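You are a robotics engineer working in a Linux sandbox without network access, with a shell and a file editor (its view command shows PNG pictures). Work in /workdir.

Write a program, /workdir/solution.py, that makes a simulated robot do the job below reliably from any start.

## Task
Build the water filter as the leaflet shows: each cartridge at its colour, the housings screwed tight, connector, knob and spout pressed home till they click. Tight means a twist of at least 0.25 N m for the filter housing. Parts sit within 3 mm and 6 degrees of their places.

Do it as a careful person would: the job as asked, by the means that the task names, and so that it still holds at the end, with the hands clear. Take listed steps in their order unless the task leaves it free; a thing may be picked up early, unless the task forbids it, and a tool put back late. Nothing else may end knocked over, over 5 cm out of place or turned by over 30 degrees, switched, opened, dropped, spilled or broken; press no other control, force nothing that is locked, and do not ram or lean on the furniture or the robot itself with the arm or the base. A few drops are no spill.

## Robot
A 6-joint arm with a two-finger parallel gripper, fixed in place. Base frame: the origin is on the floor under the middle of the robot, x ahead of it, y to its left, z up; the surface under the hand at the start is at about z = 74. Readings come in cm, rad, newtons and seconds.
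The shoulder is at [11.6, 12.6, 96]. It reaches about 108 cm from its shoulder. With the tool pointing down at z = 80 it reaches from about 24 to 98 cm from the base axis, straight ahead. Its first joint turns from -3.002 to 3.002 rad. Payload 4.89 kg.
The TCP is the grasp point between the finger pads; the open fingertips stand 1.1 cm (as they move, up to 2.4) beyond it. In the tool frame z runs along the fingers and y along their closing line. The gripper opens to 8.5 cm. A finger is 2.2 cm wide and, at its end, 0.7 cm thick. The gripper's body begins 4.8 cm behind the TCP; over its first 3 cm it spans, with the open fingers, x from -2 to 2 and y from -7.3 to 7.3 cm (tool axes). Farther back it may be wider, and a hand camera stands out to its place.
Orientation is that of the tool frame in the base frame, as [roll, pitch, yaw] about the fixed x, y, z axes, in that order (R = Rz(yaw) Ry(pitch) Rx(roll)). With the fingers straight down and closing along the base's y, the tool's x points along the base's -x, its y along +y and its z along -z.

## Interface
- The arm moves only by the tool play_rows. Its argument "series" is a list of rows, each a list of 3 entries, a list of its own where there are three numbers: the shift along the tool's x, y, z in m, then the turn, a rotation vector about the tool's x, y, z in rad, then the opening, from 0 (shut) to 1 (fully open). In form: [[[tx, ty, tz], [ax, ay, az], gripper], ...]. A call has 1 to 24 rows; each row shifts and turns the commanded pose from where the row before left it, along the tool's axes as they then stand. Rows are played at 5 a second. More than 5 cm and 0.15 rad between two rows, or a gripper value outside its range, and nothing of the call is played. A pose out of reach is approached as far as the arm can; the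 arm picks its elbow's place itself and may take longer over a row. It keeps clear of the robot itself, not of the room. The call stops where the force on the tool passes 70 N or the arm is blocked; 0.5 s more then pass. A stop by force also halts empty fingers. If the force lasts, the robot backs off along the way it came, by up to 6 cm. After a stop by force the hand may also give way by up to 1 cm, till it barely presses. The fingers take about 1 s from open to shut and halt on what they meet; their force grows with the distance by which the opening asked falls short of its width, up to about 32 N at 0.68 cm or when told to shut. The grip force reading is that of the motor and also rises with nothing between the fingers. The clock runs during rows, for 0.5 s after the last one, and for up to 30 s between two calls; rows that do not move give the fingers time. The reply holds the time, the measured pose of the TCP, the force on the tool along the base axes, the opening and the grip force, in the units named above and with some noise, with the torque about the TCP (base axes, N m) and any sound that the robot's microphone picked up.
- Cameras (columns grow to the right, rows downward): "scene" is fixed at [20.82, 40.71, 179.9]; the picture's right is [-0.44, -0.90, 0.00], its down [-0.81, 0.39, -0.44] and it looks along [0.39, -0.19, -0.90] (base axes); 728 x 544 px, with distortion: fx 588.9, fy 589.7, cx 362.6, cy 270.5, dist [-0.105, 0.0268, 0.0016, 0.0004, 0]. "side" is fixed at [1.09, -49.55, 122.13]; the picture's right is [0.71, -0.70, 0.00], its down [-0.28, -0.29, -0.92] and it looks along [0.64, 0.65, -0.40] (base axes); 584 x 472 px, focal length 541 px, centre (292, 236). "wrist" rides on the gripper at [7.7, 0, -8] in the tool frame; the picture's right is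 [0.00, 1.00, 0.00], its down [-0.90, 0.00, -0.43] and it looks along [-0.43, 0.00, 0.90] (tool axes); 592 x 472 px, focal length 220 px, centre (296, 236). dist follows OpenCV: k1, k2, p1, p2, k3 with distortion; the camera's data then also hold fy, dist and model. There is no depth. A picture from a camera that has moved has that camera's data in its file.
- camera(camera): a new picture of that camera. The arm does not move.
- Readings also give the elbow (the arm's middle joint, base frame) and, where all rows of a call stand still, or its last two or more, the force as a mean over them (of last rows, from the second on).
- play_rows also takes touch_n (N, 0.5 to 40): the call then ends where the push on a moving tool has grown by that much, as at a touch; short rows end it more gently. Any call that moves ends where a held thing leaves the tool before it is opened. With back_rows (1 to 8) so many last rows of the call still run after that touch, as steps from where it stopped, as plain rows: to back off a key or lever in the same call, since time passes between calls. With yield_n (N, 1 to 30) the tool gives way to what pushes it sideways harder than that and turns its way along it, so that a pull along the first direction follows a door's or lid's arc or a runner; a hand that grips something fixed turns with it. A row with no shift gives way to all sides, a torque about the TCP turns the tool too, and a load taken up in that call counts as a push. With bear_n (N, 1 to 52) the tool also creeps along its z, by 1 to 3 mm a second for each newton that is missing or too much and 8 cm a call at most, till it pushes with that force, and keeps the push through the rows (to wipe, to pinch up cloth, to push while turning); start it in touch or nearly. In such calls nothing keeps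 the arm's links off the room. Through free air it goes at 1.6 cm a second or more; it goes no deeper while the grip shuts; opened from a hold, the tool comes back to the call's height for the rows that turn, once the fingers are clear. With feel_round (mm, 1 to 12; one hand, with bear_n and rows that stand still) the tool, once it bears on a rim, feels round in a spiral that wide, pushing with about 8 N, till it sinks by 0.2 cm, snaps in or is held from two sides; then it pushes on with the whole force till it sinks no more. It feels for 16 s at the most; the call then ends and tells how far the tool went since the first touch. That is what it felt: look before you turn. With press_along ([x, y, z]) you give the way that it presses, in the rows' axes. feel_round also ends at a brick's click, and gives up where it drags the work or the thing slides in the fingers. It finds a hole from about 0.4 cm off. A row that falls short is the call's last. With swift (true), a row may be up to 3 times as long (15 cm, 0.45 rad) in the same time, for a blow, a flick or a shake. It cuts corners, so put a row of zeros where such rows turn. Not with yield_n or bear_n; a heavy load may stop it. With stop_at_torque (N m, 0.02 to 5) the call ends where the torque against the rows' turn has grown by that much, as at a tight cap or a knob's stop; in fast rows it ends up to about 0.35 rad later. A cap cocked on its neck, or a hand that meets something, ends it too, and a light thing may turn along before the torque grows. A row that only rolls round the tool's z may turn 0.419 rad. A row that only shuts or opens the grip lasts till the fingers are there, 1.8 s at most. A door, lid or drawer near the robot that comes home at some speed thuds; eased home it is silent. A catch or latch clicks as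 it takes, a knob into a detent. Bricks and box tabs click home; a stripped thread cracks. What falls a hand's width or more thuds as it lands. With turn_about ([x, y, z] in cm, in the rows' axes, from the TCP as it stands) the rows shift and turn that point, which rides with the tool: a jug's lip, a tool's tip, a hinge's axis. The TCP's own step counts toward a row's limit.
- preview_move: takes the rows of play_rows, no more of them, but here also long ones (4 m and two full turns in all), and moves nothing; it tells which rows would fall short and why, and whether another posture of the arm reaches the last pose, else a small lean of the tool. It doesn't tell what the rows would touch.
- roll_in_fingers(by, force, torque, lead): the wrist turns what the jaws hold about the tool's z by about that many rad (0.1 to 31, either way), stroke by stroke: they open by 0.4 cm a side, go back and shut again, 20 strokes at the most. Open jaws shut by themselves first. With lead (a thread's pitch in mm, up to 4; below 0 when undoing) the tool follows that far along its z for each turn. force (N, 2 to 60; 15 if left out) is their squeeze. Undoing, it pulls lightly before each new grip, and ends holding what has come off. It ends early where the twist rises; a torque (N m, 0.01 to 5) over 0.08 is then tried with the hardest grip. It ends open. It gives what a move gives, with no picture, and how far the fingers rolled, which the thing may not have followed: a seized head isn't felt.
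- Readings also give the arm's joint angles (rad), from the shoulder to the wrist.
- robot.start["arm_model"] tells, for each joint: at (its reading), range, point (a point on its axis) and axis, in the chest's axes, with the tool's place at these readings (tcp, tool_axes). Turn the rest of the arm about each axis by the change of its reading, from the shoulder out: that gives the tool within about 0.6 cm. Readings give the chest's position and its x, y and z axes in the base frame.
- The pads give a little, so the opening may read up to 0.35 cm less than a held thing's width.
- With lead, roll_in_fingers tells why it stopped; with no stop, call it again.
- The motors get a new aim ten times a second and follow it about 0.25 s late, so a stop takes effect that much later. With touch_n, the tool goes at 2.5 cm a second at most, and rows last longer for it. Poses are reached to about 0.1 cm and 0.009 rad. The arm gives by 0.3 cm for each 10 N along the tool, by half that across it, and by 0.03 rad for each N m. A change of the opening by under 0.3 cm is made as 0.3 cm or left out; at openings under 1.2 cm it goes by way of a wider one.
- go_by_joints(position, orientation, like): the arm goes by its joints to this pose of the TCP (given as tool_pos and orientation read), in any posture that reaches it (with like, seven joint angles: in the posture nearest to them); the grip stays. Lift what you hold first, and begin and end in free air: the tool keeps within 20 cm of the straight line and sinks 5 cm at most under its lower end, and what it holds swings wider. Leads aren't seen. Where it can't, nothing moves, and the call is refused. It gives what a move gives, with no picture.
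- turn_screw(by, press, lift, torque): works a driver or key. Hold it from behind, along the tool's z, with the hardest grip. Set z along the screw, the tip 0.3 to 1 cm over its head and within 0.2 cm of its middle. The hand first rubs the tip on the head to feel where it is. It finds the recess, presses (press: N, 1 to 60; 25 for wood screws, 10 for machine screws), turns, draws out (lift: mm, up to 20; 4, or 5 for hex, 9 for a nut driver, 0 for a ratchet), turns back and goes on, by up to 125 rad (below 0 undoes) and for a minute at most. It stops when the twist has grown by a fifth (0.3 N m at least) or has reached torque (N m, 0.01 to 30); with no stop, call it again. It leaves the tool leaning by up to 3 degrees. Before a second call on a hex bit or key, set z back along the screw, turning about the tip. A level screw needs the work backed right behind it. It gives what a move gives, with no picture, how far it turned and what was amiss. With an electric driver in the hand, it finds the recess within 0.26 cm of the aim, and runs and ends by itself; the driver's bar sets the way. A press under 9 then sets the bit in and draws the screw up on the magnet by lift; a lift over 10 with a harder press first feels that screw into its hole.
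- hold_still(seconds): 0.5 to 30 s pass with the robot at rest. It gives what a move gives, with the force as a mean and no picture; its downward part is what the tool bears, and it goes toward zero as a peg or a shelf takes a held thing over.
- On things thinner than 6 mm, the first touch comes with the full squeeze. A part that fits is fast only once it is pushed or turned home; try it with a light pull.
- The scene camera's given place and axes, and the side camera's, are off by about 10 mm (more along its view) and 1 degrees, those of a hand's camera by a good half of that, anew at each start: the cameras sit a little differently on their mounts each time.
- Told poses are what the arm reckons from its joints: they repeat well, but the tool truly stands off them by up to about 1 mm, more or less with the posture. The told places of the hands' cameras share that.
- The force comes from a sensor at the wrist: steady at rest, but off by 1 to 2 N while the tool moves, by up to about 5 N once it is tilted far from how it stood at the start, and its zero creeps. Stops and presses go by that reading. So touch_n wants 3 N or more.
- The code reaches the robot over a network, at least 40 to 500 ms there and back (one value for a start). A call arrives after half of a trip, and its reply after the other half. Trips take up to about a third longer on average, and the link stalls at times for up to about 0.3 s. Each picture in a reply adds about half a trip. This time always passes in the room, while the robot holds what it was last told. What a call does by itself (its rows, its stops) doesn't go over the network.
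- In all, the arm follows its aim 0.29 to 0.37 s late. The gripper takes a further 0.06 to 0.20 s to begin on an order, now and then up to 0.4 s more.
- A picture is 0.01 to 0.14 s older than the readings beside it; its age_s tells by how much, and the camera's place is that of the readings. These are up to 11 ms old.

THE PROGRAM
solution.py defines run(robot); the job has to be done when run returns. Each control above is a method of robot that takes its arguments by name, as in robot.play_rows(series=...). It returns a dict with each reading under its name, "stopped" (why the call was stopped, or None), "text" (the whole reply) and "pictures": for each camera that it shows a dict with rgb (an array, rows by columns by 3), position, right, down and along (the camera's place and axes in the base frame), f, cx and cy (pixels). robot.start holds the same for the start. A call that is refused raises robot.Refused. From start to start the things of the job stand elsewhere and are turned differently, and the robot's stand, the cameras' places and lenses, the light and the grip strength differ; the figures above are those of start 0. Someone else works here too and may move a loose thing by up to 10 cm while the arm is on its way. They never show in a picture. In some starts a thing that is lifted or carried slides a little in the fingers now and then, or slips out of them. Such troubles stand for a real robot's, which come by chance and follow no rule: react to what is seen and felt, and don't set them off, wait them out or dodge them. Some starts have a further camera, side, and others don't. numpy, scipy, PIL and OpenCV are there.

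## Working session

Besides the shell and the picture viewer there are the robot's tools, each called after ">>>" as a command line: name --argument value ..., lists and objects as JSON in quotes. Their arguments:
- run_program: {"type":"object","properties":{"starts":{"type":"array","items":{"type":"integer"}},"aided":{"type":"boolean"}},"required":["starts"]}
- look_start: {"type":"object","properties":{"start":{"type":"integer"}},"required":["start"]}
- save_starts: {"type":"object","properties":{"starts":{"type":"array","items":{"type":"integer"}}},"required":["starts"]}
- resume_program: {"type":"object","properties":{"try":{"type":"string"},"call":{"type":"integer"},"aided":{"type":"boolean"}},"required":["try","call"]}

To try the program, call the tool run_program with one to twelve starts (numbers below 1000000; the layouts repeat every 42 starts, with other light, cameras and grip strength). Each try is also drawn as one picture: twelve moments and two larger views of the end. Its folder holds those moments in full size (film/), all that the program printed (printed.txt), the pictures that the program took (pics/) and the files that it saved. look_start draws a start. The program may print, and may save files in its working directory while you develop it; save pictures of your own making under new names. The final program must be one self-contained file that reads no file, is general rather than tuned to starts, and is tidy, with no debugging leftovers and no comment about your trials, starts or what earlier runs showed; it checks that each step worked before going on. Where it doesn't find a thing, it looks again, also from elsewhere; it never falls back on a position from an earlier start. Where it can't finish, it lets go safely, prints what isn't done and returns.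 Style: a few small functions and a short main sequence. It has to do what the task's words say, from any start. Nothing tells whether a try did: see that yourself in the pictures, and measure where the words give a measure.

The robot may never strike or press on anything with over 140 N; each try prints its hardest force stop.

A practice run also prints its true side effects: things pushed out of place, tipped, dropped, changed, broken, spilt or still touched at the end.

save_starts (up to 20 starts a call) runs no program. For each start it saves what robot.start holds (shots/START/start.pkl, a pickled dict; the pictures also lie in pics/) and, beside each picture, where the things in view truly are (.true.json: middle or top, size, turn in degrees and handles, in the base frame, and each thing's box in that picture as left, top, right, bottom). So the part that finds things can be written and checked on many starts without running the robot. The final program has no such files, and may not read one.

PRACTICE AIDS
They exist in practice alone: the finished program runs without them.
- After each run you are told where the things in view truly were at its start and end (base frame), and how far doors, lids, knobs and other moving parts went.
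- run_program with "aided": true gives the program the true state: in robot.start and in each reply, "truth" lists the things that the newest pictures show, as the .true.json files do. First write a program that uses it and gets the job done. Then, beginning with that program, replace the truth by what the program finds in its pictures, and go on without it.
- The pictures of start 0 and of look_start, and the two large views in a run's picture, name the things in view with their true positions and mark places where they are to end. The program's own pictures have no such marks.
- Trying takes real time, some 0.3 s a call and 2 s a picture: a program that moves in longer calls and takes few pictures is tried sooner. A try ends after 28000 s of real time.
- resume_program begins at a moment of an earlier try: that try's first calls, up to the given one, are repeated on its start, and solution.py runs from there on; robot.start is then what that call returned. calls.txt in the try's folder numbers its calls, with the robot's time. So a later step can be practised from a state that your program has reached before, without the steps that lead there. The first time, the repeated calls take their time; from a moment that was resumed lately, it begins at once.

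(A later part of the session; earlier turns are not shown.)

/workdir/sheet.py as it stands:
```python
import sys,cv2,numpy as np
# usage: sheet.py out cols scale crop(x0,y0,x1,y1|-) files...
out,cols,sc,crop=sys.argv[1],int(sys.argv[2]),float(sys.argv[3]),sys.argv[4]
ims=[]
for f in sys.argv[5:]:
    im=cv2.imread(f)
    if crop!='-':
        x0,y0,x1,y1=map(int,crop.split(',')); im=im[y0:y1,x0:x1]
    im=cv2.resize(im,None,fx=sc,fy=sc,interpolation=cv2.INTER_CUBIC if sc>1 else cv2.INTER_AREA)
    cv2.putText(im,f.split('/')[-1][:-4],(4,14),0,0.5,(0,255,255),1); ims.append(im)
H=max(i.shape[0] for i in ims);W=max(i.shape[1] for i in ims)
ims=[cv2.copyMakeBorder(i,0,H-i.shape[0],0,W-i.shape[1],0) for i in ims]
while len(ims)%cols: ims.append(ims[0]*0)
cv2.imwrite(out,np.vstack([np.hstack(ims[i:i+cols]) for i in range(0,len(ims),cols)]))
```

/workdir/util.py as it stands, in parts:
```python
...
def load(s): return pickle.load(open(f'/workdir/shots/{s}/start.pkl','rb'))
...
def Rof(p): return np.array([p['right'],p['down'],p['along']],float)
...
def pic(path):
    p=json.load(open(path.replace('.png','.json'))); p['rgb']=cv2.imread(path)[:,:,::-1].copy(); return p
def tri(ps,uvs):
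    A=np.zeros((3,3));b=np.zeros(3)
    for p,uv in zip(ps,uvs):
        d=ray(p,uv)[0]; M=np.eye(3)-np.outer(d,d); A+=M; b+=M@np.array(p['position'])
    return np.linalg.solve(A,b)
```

```bash
cd /workdir; ls runs; cat runs/*_start0/printed.txt | tail -78 | cut -c1-200
```

```text
002_start1
005_start0
006_start0
006_start23
006_start31
look [59.34  7.   84.33] [59.21, 6.92, 84.21] None []
look [58.34 15.   84.33] [58.26, 15.07, 84.35] None []
look [56.84 24.   84.33] [56.86, 23.85, 84.24] None []
look [55.34 34.   84.33] [55.29, 34.11, 84.34] None []
look [53.34 48.   83.33] [53.4, 47.91, 83.35] None []
look [61.34 48.   83.33] [61.31, 48.06, 83.34] None []
look [45.34 -4.   82.33] [45.4, -4.13, 82.39] None []
look [ 47.34 -13.    82.33] [47.38, -12.97, 82.38] None []
look [53.34 -8.   83.33] [53.35, -7.91, 83.33] None []
look [ 60.34 -10.    83.33] [60.32, -10.07, 83.34] None []
go 2.0 [50.01, 10.03, 95.03] [-3.138, 0.002, -3.14] [0.01 0.03 0.03] [0.2, -0.2, 0.4] 8.52 0.0
still 3.3 [50.02, 9.99, 95.03] [-3.142, 0.002, -3.14] [ 0.02 -0.01  0.03] [0.0, -0.4, 0.3] 8.52 0.0
still 4.5 [50.02, 9.99, 95.03] [-3.142, 0.002, -3.14] [ 0.02 -0.01  0.03] [-0.2, -0.3, 0.4] 8.52 0.1
still 5.7 [50.02, 9.99, 95.03] [-3.142, 0.002, -3.14] [ 0.02 -0.01  0.03] [-0.4, -0.2, 0.3] 8.52 0.0
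hold 7.6 [50.02, 9.99, 95.03] [-3.142, 0.002, -3.14] [ 0.02 -0.01  0.03] [-0.1, -0.1, 0.5] 8.52 0.0
again 8.8 [50.02, 9.99, 95.03] [-3.142, 0.002, -3.14] [ 0.02 -0.01  0.03] [-0.1, -0.6, 0.3] 8.52 0.1
again 10.1 [50.02, 9.99, 94.93] [-3.142, 0.002, -3.14] [ 0.02 -0.01 -0.07] [-0.2, -0.4, 0.2] 8.52 0.1
again 11.3 [50.0, 10.01, 95.02] [-3.142, 0.002, 3.135] [0.   0.01 0.02] [-0.1, -0.5, 0.5] 8.52 0.0
small [0.03, 0, 0] 12.5 [50.0, 10.01, 95.02] [-3.142, 0.002, 3.135] [0.   0.01 0.02] [0.0, -0.8, 0.2] 8.52 0.1
small [0.03, 0, 0] 13.7 [50.0, 10.01, 95.02] [-3.142, 0.002, 3.135] [0.   0.01 0.02] [-0.1, -0.5, 0.1] 8.52 0.0
small [0.03, 0, 0] 15.2 [50.0, 10.01, 95.02] [-3.142, 0.002, 3.135] [0.   0.01 0.02] [0.1, -0.8, 0.4] 8.52 0.1
small [-0.03, 0, 0] 16.4 [50.0, 10.01, 95.02] [-3.142, 0.002, 3.135] [0.   0.01 0.02] [-0.4, -0.4, 0.1] 8.52 0.0
small [-0.03, 0, 0] 17.7 [50.0, 10.01, 95.02] [-3.142, 0.002, 3.135] [0.   0.01 0.02] [0.2, -0.7, 0.3] 8.52 0.1
small [-0.03, 0, 0] 18.9 [50.0, 10.01, 95.02] [-3.142, 0.002, 3.135] [0.   0.01 0.02] [-0.2, -0.2, 0.3] 8.52 0.0
small [0, 0.05, 0] 20.1 [49.97, 10.13, 95.04] [-3.142, 0.002, 3.135] [-0.03  0.13  0.04] [0.1, -0.5, -0.1] 8.52 0.1
small [0, 0.05, 0] 21.3 [49.98, 10.12, 95.04] [-3.142, 0.002, 3.135] [-0.02  0.12  0.04] [0.1, -0.3, 0.4] 8.52 0.1
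small [0, -0.05, 0] 22.5 [49.98, 10.13, 95.04] [-3.142, 0.002, 3.135] [-0.02  0.13  0.04] [0.1, -0.6, 0.2] 8.52 0.2
small [0, -0.05, 0] 23.8 [49.9, 10.04, 95.03] [-3.142, 0.002, 3.135] [-0.1   0.04  0.03] [0.5, -0.3, 0.1] 8.52 0.1
small [0, 0, 0.05] 24.9 [49.9, 10.05, 95.03] [-3.142, 0.002, 3.135] [-0.1   0.05  0.03] [0.3, -0.2, -0.1] 8.52 0.0
small [0, 0, 0.05] 26.2 [49.93, 10.04, 95.14] [-3.142, 0.002, 3.135] [-0.07  0.04  0.14] [0.3, -0.3, 0.2] 8.52 0.0
small [0, 0, -0.05] 27.4 [49.92, 10.05, 95.05] [-3.142, 0.002, 3.135] [-0.08  0.05  0.05] [-0.1, -0.3, 0.6] 8.52 0.2
small [0, 0, -0.05] 28.6 [49.92, 10.05, 95.05] [-3.142, 0.002, 3.135] [-0.08  0.05  0.05] [-0.2, -0.3, 0.2] 8.52 0.1
mid 30.0 [55.03, 9.96, 94.86] [3.138, -0.009, -3.14] [ 0.03 -0.04 -0.14] [-0.6, 0.1, 0.3] 8.52 0.1
   still 31.4 [55.0, 9.95, 94.87] [3.138, -0.007, -3.14] [ 0.   -0.05 -0.13] [-0.4, -0.4, 0.2] 8.52 0.0
   again 32.7 [55.04, 10.04, 95.05] [-3.133, -0.002, -3.14] [0.04 0.04 0.05] [-0.1, -0.1, 0.3] 8.52 0.1
mid 34.1 [50.01, 15.01, 95.08] [-3.14, 0.003, -3.14] [0.01 0.01 0.08] [-0.1, -0.2, 0.2] 8.52 0.1
   still 35.6 [50.03, 14.97, 95.07] [-3.141, 0.002, -3.14] [ 0.03 -0.03  0.07] [-0.1, -0.3, 0.1] 8.52 0.0
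   again 36.8 [49.93, 15.03, 94.94] [-3.141, 0.002, -3.14] [-0.07  0.03 -0.06] [0.2, -0.2, 0.3] 8.52 0.0
mid 38.2 [50.06, 9.95, 100.01] [3.133, -0.002, 3.136] [ 0.06 -0.05  0.01] [0.5, -0.1, 0.2] 8.52 0.0
   still 39.7 [50.05, 9.97, 99.99] [3.134, -0.004, 3.136] [ 0.05 -0.03 -0.01] [0.3, -0.1, -0.1] 8.52 0.0
   again 40.9 [50.04, 9.97, 99.99] [-3.136, 0.0, -3.138] [ 0.04 -0.03 -0.01] [0.4, 0.2, 0.3] 8.52 0.1
mid 42.5 [44.93, 5.06, 89.95] [3.136, 0.005, 3.136] [-0.07  0.06 -0.05] [-0.4, 0.0, 0.1] 8.52 0.0
   still 43.9 [44.93, 5.07, 89.96] [3.14, 0.005, 3.136] [-0.07  0.07 -0.04] [0.5, 0.0, 0.2] 8.52 0.1
   again 45.1 [45.01, 5.01, 89.98] [3.135, -0.003, -3.138] [ 0.01  0.01 -0.02] [-0.1, 0.0, 1.0] 8.52 0.1
mid 47.2 [60.04, 20.03, 94.99] [-3.133, -0.002, -3.14] [ 0.04  0.03 -0.01] [0.3, 0.2, 0.2] 8.52 0.1
   still 48.6 [60.03, 20.01, 94.99] [-3.136, 0.002, -3.14] [ 0.03  0.01 -0.01] [-0.3, -0.1, 0.0] 8.52 0.0
   again 49.8 [60.03, 20.01, 94.98] [-3.136, 0.002, -3.14] [ 0.03  0.01 -0.02] [0.5, -0.5, 0.0] 8.52 0.0
mid 51.6 [49.91, 10.02, 94.97] [3.136, 0.0, 3.135] [-0.09  0.02 -0.03] [0.0, 0.2, 0.4] 8.52 0.0
   still 53.0 [49.93, 10.04, 94.97] [3.14, -0.004, 3.134] [-0.07  0.04 -0.03] [0.1, 0.0, 0.4] 8.52 0.0
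   again 54.2 [50.02, 10.01, 94.98] [3.138, -0.003, -3.14] [ 0.02  0.01 -0.02] [0.2, -0.3, 0.8] 8.52 0.1
grip 0.8 55.9 [50.02, 10.01, 94.98] [3.14, -0.003, -3.14]  [0.3, -0.3, 0.5] 6.84 0.1
grip 0.6 57.5 [50.02, 10.01, 94.98] [3.14, -0.003, -3.14]  [0.4, -0.3, 0.5] 5.12 0.1
grip 0.4 59.8 [50.02, 10.01, 94.98] [3.14, -0.003, -3.14]  [-0.1, -0.1, 0.8] 3.45 0.0
grip 0.3 61.2 [50.02, 10.01, 94.98] [3.14, -0.003, -3.14]  [0.0, -0.3, 0.7] 2.52 0.1
grip 0.2 63.4 [50.02, 10.01, 94.98] [3.14, -0.003, -3.14]  [0.4, -0.2, 0.9] 1.72 0.0
grip 0.1 64.8 [50.02, 10.01, 94.98] [3.14, -0.003, -3.14]  [0.3, 0.0, 0.5] 0.88 0.1
grip 0.0 66.5 [50.02, 10.01, 94.98] [3.14, -0.003, -3.14]  [-0.3, -0.4, 0.8] 0.0 25.6
grip 0.2 68.7 [50.02, 10.01, 94.98] [3.14, -0.003, -3.14]  [0.3, -0.4, 0.6] 1.68 0.1
grip 0.5 70.3 [50.02, 10.01, 94.98] [3.14, -0.003, -3.14]  [0.2, -0.5, 0.9] 4.28 0.1
grip 1 72.1 [50.02, 10.01, 94.98] [3.14, -0.003, -3.14]  [0.2, -0.3, 0.4] 8.52 0.1
look [53.82 22.   91.14] [53.74, 22.06, 91.23] None []
look [59.89 22.   88.98] [59.9, 21.94, 88.98] None []
look [56.9  22.41 89.46] [56.9, 22.44, 89.41] None []
look [56.5  22.57 89.46] [56.6, 22.55, 89.53] None []
look [57.47 21.12 91.34] [57.38, 21.05, 91.25] None []
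look [56.9  21.59 89.46] [56.93, 21.66, 89.41] None []
look [56.5  21.43 89.46] [56.46, 21.35, 89.49] None []
look [57.37 22.98 91.34] [57.37, 23.03, 91.28] None []
look [50.85 22.   85.84] [50.86, 21.99, 85.86] None []
look [53.73 18.09 86.36] [53.74, 18.09, 86.37] None []
look [53.73 25.91 86.36] [53.72, 25.96, 86.41] None []
look [ 49.06  22.   101.05] [49.01, 21.99, 101.04] None []
look [53.45 30.   82.99] [53.43, 30.06, 83.06] None []
look [58.28 30.   82.67] [58.23, 30.06, 82.62] None []
look [54.95 18.   82.99] [55.01, 18.0, 82.97] None []
look [59.78 18.   82.67] [59.81, 17.94, 82.61] None []
look [55.95  7.   82.99] [55.98, 7.04, 83.1] None []
look [60.78  7.   82.67] [60.8, 6.95, 82.67] None []
```

```bash
cd /workdir; P=runs/006_start0/pics; ls $P/*wrist.png | tr '\n' ' '; F=($(ls $P/*wrist.png)); python3 sheet.py pics/a.png 4 0.8 - ${F[@]:1:16};  python3 sheet.py pics/b.png 2 3 140,140,450,320 ${F[@]:16:6}
```

```text
runs/006_start0/pics/000_wrist.png runs/006_start0/pics/053_wrist.png runs/006_start0/pics/056_wrist.png runs/006_start0/pics/061_wrist.png runs/006_start0/pics/068_wrist.png runs/006_start0/pics/070_wrist.png runs/006_start0/pics/073_wrist.png runs/006_start0/pics/075_wrist.png runs/006_start0/pics/078_wrist.png runs/006_start0/pics/082_wrist.png runs/006_start0/pics/085_wrist.png runs/006_start0/pics/087_wrist.png runs/006_start0/pics/091_wrist.png runs/006_start0/pics/093_wrist.png runs/006_start0/pics/096_wrist.png runs/006_start0/pics/098_wrist.png runs/006_start0/pics/100_wrist.png runs/006_start0/pics/103_wrist.png runs/006_start0/pics/105_wrist.png runs/006_start0/pics/108_wrist.png runs/006_start0/pics/110_wrist.png runs/006_start0/pics/112_wrist.png 
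```

View /workdir/pics/a.png

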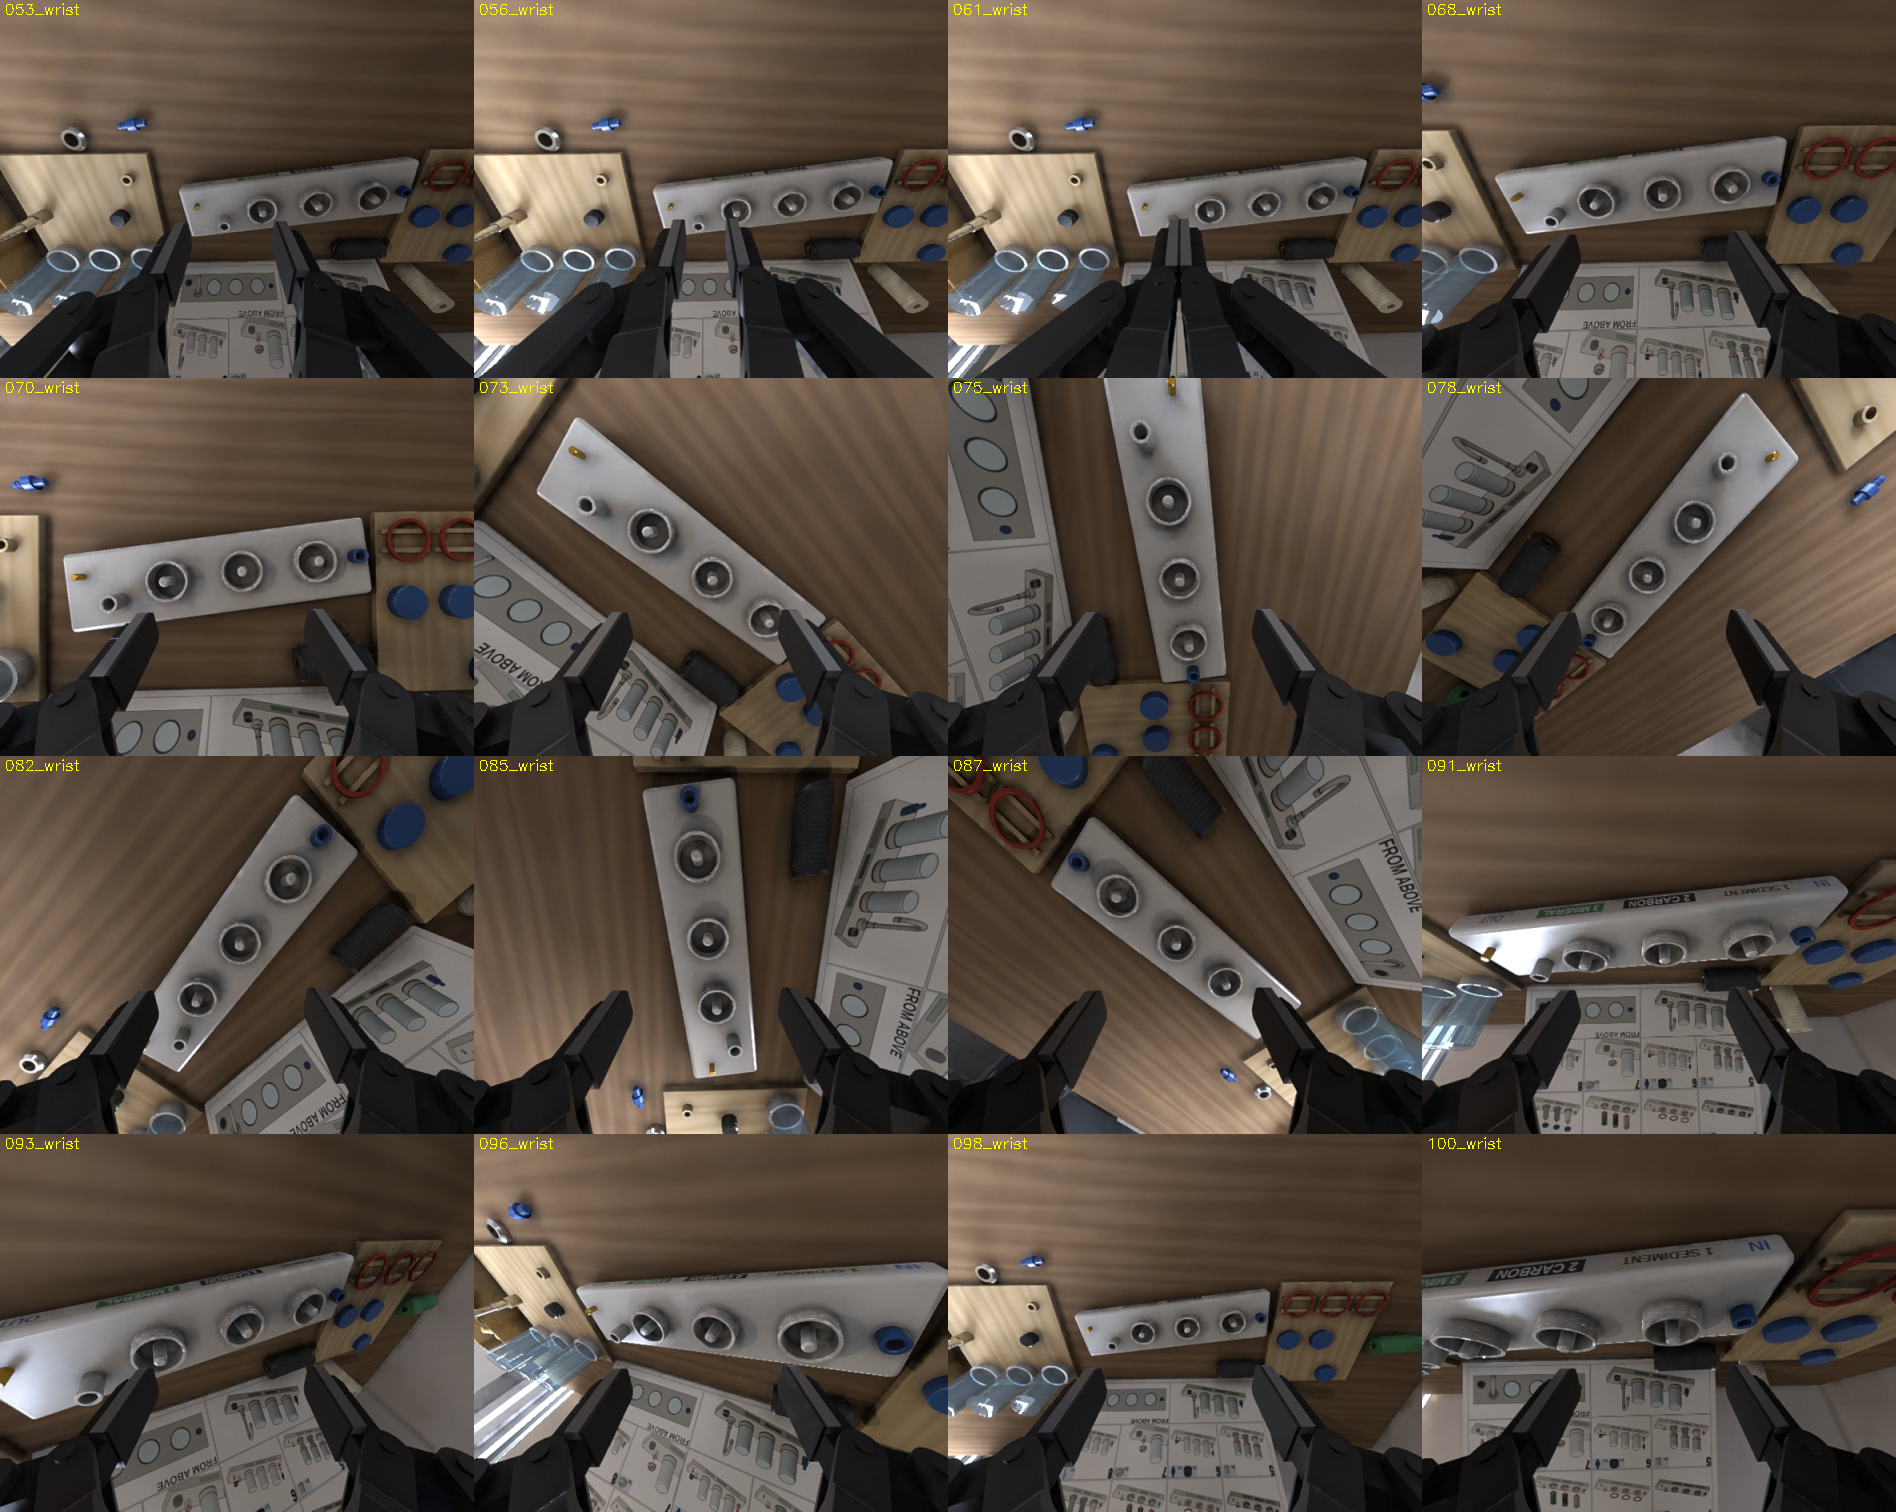

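View /workdir/pics/b.png

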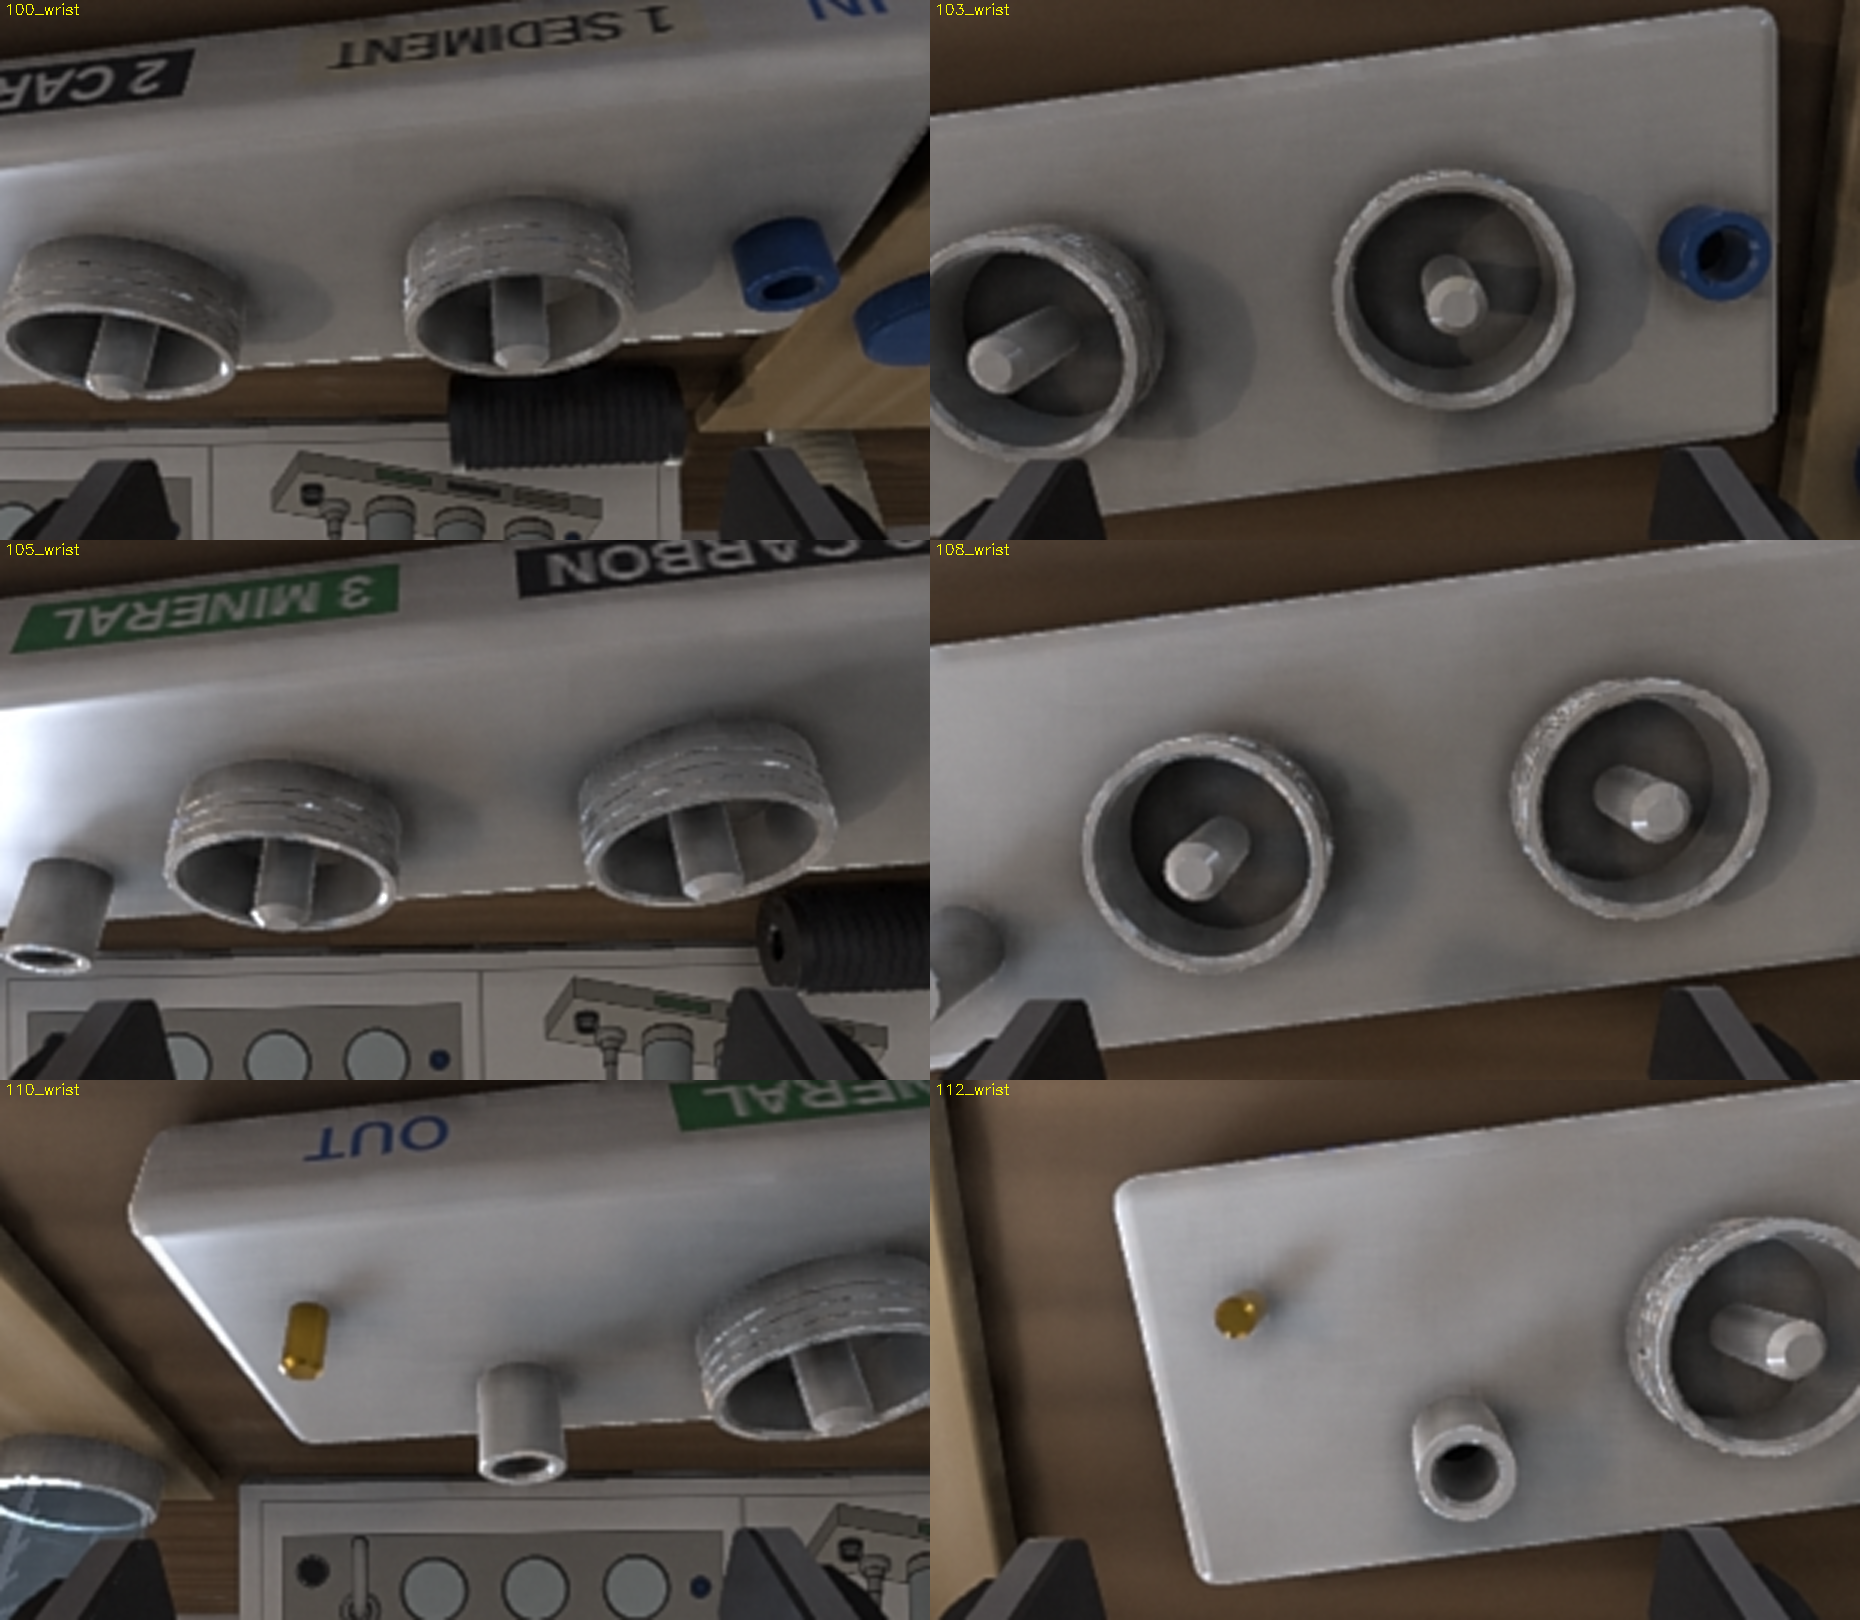

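```bash
cd /workdir; cat > dev/ba.py <<'E'
import sys,glob; sys.path.insert(0,'/workdir')
from util import *
from scipy.optimize import least_squares
from scipy.spatial.transform import Rotation as Rot
def fingermask(shape):
    m=np.full(shape[:2],255,np.uint8)
    cv2.fillPoly(m,[np.array([(0,400),(100,360),(165,280),(205,280),(205,330),(165,400),(160,472),(0,472)]),np.array([(592,400),(492,360),(420,280),(375,280),(375,330),(420,400),(420,472),(592,472)])],0)
    return m
def corr(p,d):
    q=dict(p); R=Rof(p).T; q['position']=np.array(p['position'])+R@d[:3]; R2=R@Rot.from_rotvec(d[3:6]).as_matrix()
    q['right'],q['down'],q['along']=R2.T
    if len(d)>6: q['f']=p['f']*(1+d[6])
    return q
def pr(p,P):
    c=(P-np.array(p['position']))@Rof(p).T
    return c[...,:2]/c[...,2:]*p['f']+[p['cx']-.5,p['cy']-.5]
def sift_cal(ps):
    sift=cv2.SIFT_create(contrastThreshold=0.015,enable_precise_upscale=True)
    F=[sift.detectAndCompute(cv2.cvtColor(p['rgb'],cv2.COLOR_RGB2GRAY),fingermask(p['rgb'].shape)) for p in ps]
    M=[]
    for i in range(len(ps)):
        for j in range(i):
            for m,n in cv2.BFMatcher().knnMatch(F[i][1],F[j][1],k=2):
                if m.distance<0.75*n.distance: M.append((i,j,*F[i][0][m.queryIdx].pt,*F[j][0][m.trainIdx].pt))
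    M=np.array(M);I=M[:,0].astype(int);J=M[:,1].astype(int)
    def res(d):
        q=[corr(p,d) for p in ps]; O=np.array([x['position'] for x in q]);R=np.array([Rof(x) for x in q]);f=q[0]['f']
        def rr(I,uv): 
            v=np.c_[(uv-[295.5,235.5])/f,np.ones(len(uv))]; v=np.einsum('ni,nij->nj',v,R[I]); return v/np.linalg.norm(v,axis=1,keepdims=True)
        a=rr(I,M[:,2:4]);b=rr(J,M[:,4:6]);t=O[J]-O[I]
        na=np.cross(t,a);nb=np.cross(t,b)
        return 220*np.einsum('ni,ni->n',na,b)/np.sqrt((na**2).sum(1)+(nb**2).sum(1))
    d=np.zeros(6)
    for sc in (4,1,0.3):
        r=least_squares(res,d,loss='cauchy',f_scale=sc,x_scale=[1,1,1,.03,.03,.03]); d=r.x
    e=res(d); print('sift',len(M),(abs(e)<1).sum(),np.median(abs(e)).round(2),d[:3].round(3),np.degrees(d[3:]).round(2))
    return d
if __name__=='__main__':
    for s in (0,23,31):
        ps=[pic(f) for f in sorted(glob.glob(f'runs/006_start{s}/pics/*wrist.png'))[4:]]
        d=sift_cal(ps); np.save(f'dev/cal{s}.npy',d)
        sift_cal(ps[::2]);sift_cal(ps[1::2])
E
python3 dev/ba.py
python3 - <<'E'
import sys; sys.path.insert(0,'dev')
from ba import *
ps=[pic(f) for f in sorted(glob.glob(f'runs/006_start0/pics/*wrist.png'))[4:]]
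d=np.load('dev/cal0.npy'); ps=[corr(p,d) for p in ps]
a=np.radians(-83); R=np.array([[np.cos(a),-np.sin(a),0],[np.sin(a),np.cos(a),0],[0,0,1]]); c=np.array([57,20.4,0])
def T(l):
    P=tri([ps[i] for i,_ in l],[(140+u/3,140+v/3) for _,(u,v) in l]); return ((P-c)@R).round(2)
print('neck1',T([(12,(518,325)),(13,(1452-930,295))]),'post',T([(12,(520,357)),(13,(1452-930,302))]))
print('port',T([(12,(790,287)),(13,(1726-930,258))]))
print('neck2',T([(14,(708,850-540)),(15,(1646-930,802-540))]))
print('neck3',T([(14,(282,880-540)),(15,(1202-930,857-540))]))
print('sock',T([(16,(522,1466-1080)),(17,(1465-930,1470-1080))]))
print('stem',T([(16,(302,1370-1080)),(17,(1234-930,1320-1080))]))
E
```

```text
sift 8727 4202 1.39 [ 0.214 -0.047  1.413] [0.64 0.76 0.84]
sift 2911 1593 0.49 [ 0.229 -0.041  1.418] [0.66 0.74 0.87]
sift 1678 693 3.28 [ 0.196 -0.015  1.293] [0.68 0.79 0.96]
sift 2738 1009 4.15 [ 0.524  0.03  -0.146] [ 0.46 -0.39 -0.03]
sift 814 307 3.16 [ 0.604  0.13  -0.31 ] [ 0.48 -0.54  0.14]
sift 564 207 4.73 [ 0.624  0.029 -0.064] [ 0.5  -0.61 -0.12]
sift 6250 2209 6.6 [ 0.571 -0.247 -0.01 ] [-0.29 -0.17 -0.27]
sift 1751 745 3.61 [ 0.556 -0.279  0.03 ] [-0.38 -0.15 -0.22]
sift 1424 416 7.61 [ 0.595 -0.195 -0.139] [-0.19 -0.21 -0.35]
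neck1 [-11.19   0.12  78.41] post [-1.116e+01  7.000e-02  7.914e+01]
port [-16.65   0.23  77.97]
neck2 [-2.760e+00  7.000e-02  7.833e+01]
neck3 [5.840e+00 2.000e-02 7.831e+01]
sock [12.04  1.59 79.04]
stem [16.02 -1.7  78.17]
```

```bash
cd /workdir; python3 - <<'E'
from util import *
import glob,collections
c=collections.Counter()
for f in glob.glob('shots/*/start.pkl'):
    d=pickle.load(open(f,'rb'))
    for n,p in d['pictures'].items(): c[(n,p.get('model'),p['rgb'].shape, p['f'] if n=='wrist' else 0)]+=1
print(c)
E
cat > dev/edge.py <<'E'
import sys; sys.path.insert(0,'/workdir/dev')
from ba import *
def prep(p):
    p['img']=cv2.GaussianBlur(np.sqrt(p['rgb'].astype('f4')/255),(0,0),0.6); p['mask']=fingermask(p['rgb'].shape); return p
def edges(p,P,T,pol,L):
    uv=pr(p,P); t=pr(p,P+0.01*T)-uv; t/=np.linalg.norm(t,axis=1,keepdims=True)+1e-12; n=np.c_[t[:,1],-t[:,0]]
    s=np.arange(-L-1,L+1.01,0.25)
    prof=0
    for k in (-1,0,1):
        q=(uv[:,None]+s[None,:,None]*n[:,None]+k*t[:,None]).astype('f4')
        prof=prof+cv2.remap(p['img'],q[...,0],q[...,1],cv2.INTER_CUBIC,borderMode=cv2.BORDER_REPLICATE)/3
    g=prof[:,4:]-prof[:,:-4]; s=s[2:-2]
    m=np.linalg.norm(g,axis=2); m=np.where((pol[:,None]==0)|(g.sum(2)*pol[:,None]>0),m,0)
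    peak=(m[:,1:-1]>=m[:,:-2])&(m[:,1:-1]>m[:,2:])
    sc=np.where(peak,m[:,1:-1]*np.exp(-0.5*(s[1:-1]/L)**2*2),0); k=sc.argmax(1)+1; i=np.arange(len(k))
    a,b,c=m[i,k-1],m[i,k],m[i,k+1]; off=s[k]+0.25*0.5*(a-c)/(a-2*b+c-1e-9)
    h,w=p['mask'].shape; ok=(uv[:,0]>3)&(uv[:,0]<w-4)&(uv[:,1]>3)&(uv[:,1]<h-4)
    ok&=p['mask'][uv[:,1].clip(0,h-1).astype(int),uv[:,0].clip(0,w-1).astype(int)]>0
    W=np.minimum(b/0.06,1)*ok*(sc.max(1)>0.012)
    return uv+np.where(W>0,off,0)[:,None]*n,n,W
def circle(c,r,n=48):
    a=np.arange(n)*2*np.pi/n; u=np.c_[np.cos(a),np.sin(a),0*a]
    return np.array(c)+r*u,np.c_[-u[:,1],u[:,0],0*a]
def sil(c,r,z0,z1,eye,n=8):
    d=(eye-np.array([*c,0]))[:2]; D=np.linalg.norm(d)
    a0=np.arctan2(d[1],d[0]); b=np.arccos(min(1,r/D)); P=[];T=[]
    for sg in (1,-1):
        a=a0+sg*b; z=np.linspace(z0,z1,n); P.append(np.c_[c[0]+r*np.cos(a)+0*z,c[1]+r*np.sin(a)+0*z,z]); T.append(np.tile([0,0,sg*1.],(n,1)))
    return np.vstack(P),np.vstack(T)
def gfit(views,model,x,free,Ls=(5,4,3,2,1.5,1.5),show=True):
    """model(x,view)->P,T,pol ; camera correction x['cam0..6']"""
    x=dict(x)
    def cams(x): return [corr(p,np.array([x.get(f'cam{i}',0) for i in range(7)])) for p in views]
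    for L in Ls:
        obs=[edges(p,*model(x,p),L) for p in cams(x)]
        def res(v):
            y=dict(x,**dict(zip(free,v)))
            return np.concatenate([((pr(p,model(y,p)[0])-e)*n).sum(1)*W for p,(e,n,W) in zip(cams(y),obs)])
        r=least_squares(res,[x.get(k,0.) for k in free],loss='cauchy',f_scale=L/5,x_scale='jac',max_nfev=8)
        x.update(zip(free,r.x))
    W=np.concatenate([o[2] for o in obs]); e=r.fun[W>0.5]
    if show: print('n',len(e),'mad',np.median(abs(e)).round(3),' '.join(f'{k}={x[k]:.3f}' for k in free))
    return x,cams(x)
def draw(views,model,x,out,sc=4,cols=3,half=60):
    ims=[]
    for p in views:
        uv=pr(p,model(x,p)[0]); c=np.median(uv,0).astype(int)
        im=cv2.copyMakeBorder(p['rgb'],300,300,300,300,0)[c[1]+300-half:c[1]+300+half,c[0]+300-half:c[0]+300+half]
        im=cv2.resize((255*(im/255.)**.7).astype('u1'),None,fx=sc,fy=sc,interpolation=cv2.INTER_CUBIC)[:,:,::-1].copy()
        for u in (uv-c+half+.5)*sc-.5: cv2.circle(im,tuple(np.round(u*16).astype(int)),14,(0,255,0),-1,cv2.LINE_AA,4)
        ims.append(im)
    while len(ims)%cols: ims.append(ims[0]*0)
    cv2.imwrite(out,np.vstack([np.hstack(ims[i:i+cols]) for i in range(0,len(ims),cols)]))
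E
cat > dev/basefit.py <<'E'
from edge import *
def model(x,p):
    R=Rot.from_rotvec([x.get('rx',0),x.get('ry',0),0]).as_matrix()@Rot.from_rotvec([0,0,x['yaw']]).as_matrix(); c=np.array([x['x'],x['y'],x['z']]); eye=(np.array(p['position'])-c)@R
    L=[(*circle([x[k],0,x['nz']],x['nr']),-1) for k in('n1','n2','n3')]
    L+=[(*circle([x['px'],x['py'],x['pz']],x['pri'],16),0),(*circle([x['px'],x['py'],x['pz']],x['pro'],24),0),(*circle([x['sx'],x['sy'],x['sz']],x['sri'],20),-1),(*circle([x['sx'],x['sy'],x['sz']],x['sro'],24),0)]
    L+=[(*sil([x['kx'],x['ky']],x['kr'],3.1,3.9,eye),0)]
    P=np.vstack([l[0] for l in L]);T=np.vstack([l[1] for l in L]);pol=np.concatenate([[-l[2]]*len(l[0]) for l in L])
    return P@R.T+c,T@R.T,-pol
if __name__=='__main__':
  for s,(X,Y,yaw) in {0:(57,20.4,-83),31:(59.3,13.8,-97),23:(72.7,-6.5,-89)}.items():
    ps=[prep(pic(f)) for f in sorted(glob.glob(f'runs/006_start{s}/pics/*wrist.png'))[4:]]
    d=np.load(f'dev/cal{s}.npy')
    x=dict(x=X,y=Y,z=74,yaw=np.radians(yaw),n1=-11.2,n2=-2.7,n3=5.8,nz=4.4,nr=2.0,px=-16.6,py=0,pz=4,pri=.47,pro=.85,sx=12,sy=1.6,sz=5.1,sri=.55,sro=.87,kx=16,ky=-1.8,kr=.33,**{f'cam{i}':d[i] for i in range(6)})
    x,_=gfit(ps,model,x,['x','y','z','yaw']+[f'cam{i}' for i in range(6)])
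    fr='x y yaw n1 n3 nz nr px py pz pri pro sx sy sz sri sro kx ky kr'.split()+[f'cam{i}' for i in range(6)]; x['z']=74
    x,c=gfit(ps,model,x,fr,Ls=(4,3,2,1.5,1.5))
    x,c=gfit(ps,model,x,fr+['cam6','rx','ry'],Ls=(1.5,1.5))
    if s==0: draw(c[12:18],model,x,'pics/a.png',3,3,100)
E
python3 dev/basefit.py
```

```text
Counter({('scene', 'radial', (544, 728, 3), 0): 50, ('wrist', None, (472, 592, 3), 219.7): 50, ('side', None, (472, 584, 3), 0): 50})
n 3698 mad 0.349 x=57.121 y=20.423 z=74.017 yaw=-1.453 cam0=0.219 cam1=-0.019 cam2=1.374 cam3=0.012 cam4=0.013 cam5=0.015
n 3752 mad 0.259 x=57.121 y=20.417 yaw=-1.453 n1=-11.217 n3=5.817 nz=4.410 nr=2.001 px=-16.634 py=0.023 pz=4.022 pri=0.489 pro=0.900 sx=12.008 sy=1.605 sz=5.019 sri=0.582 sro=0.583 kx=16.012 ky=-1.802 kr=0.369 cam0=0.200 cam1=-0.020 cam2=1.378 cam3=0.013 cam4=0.014 cam5=0.015
n 3753 mad 0.239 x=57.063 y=20.411 yaw=-1.453 n1=-11.218 n3=5.819 nz=4.411 nr=2.007 px=-16.638 py=0.028 pz=4.016 pri=0.491 pro=0.900 sx=12.010 sy=1.596 sz=5.050 sri=0.584 sro=0.584 kx=16.010 ky=-1.790 kr=0.371 cam0=0.196 cam1=-0.011 cam2=1.420 cam3=0.013 cam4=0.014 cam5=0.015 cam6=-0.003 rx=-0.001 ry=0.014
n 3617 mad 0.317 x=59.247 y=13.639 z=73.982 yaw=-1.684 cam0=0.482 cam1=-0.171 cam2=-0.119 cam3=-0.003 cam4=0.001 cam5=-0.004
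n 3759 mad 0.274 x=59.258 y=13.597 yaw=-1.683 n1=-11.219 n3=5.801 nz=4.387 nr=2.031 px=-16.665 py=-0.002 pz=3.977 pri=0.492 pro=0.894 sx=12.011 sy=1.598 sz=4.984 sri=0.634 sro=0.635 kx=15.926 ky=-1.853 kr=0.368 cam0=0.513 cam1=-0.230 cam2=-0.092 cam3=-0.006 cam4=-0.001 cam5=-0.004
n 3759 mad 0.258 x=59.227 y=13.587 yaw=-1.684 n1=-11.232 n3=5.792 nz=4.397 nr=2.034 px=-16.678 py=-0.014 pz=4.029 pri=0.494 pro=0.898 sx=12.007 sy=1.604 sz=4.978 sri=0.632 sro=0.634 kx=15.936 ky=-1.820 kr=0.369 cam0=0.501 cam1=-0.193 cam2=-0.012 cam3=-0.004 cam4=0.000 cam5=-0.004 cam6=-0.005 rx=-0.002 ry=0.008
n 1695 mad 0.417 x=72.547 y=-6.646 z=73.969 yaw=-1.548 cam0=0.439 cam1=0.099 cam2=-0.447 cam3=0.009 cam4=-0.003 cam5=0.001
n 1689 mad 0.335 x=72.449 y=-6.553 yaw=-1.547 n1=-11.192 n3=5.649 nz=4.315 nr=1.972 px=-16.551 py=0.028 pz=3.925 pri=0.502 pro=0.887 sx=11.620 sy=1.450 sz=5.064 sri=0.621 sro=0.676 kx=15.903 ky=-1.725 kr=0.351 cam0=0.440 cam1=0.088 cam2=-0.277 cam3=0.009 cam4=-0.003 cam5=0.001
n 1690 mad 0.303 x=72.367 y=-6.576 yaw=-1.544 n1=-11.208 n3=5.725 nz=4.311 nr=2.009 px=-16.576 py=0.071 pz=3.897 pri=0.507 pro=0.897 sx=11.548 sy=1.275 sz=5.190 sri=0.618 sro=0.655 kx=15.925 ky=-1.768 kr=0.346 cam0=0.430 cam1=0.116 cam2=-0.198 cam3=0.010 cam4=-0.003 cam5=0.000 cam6=-0.005 rx=0.002 ry=0.027
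```

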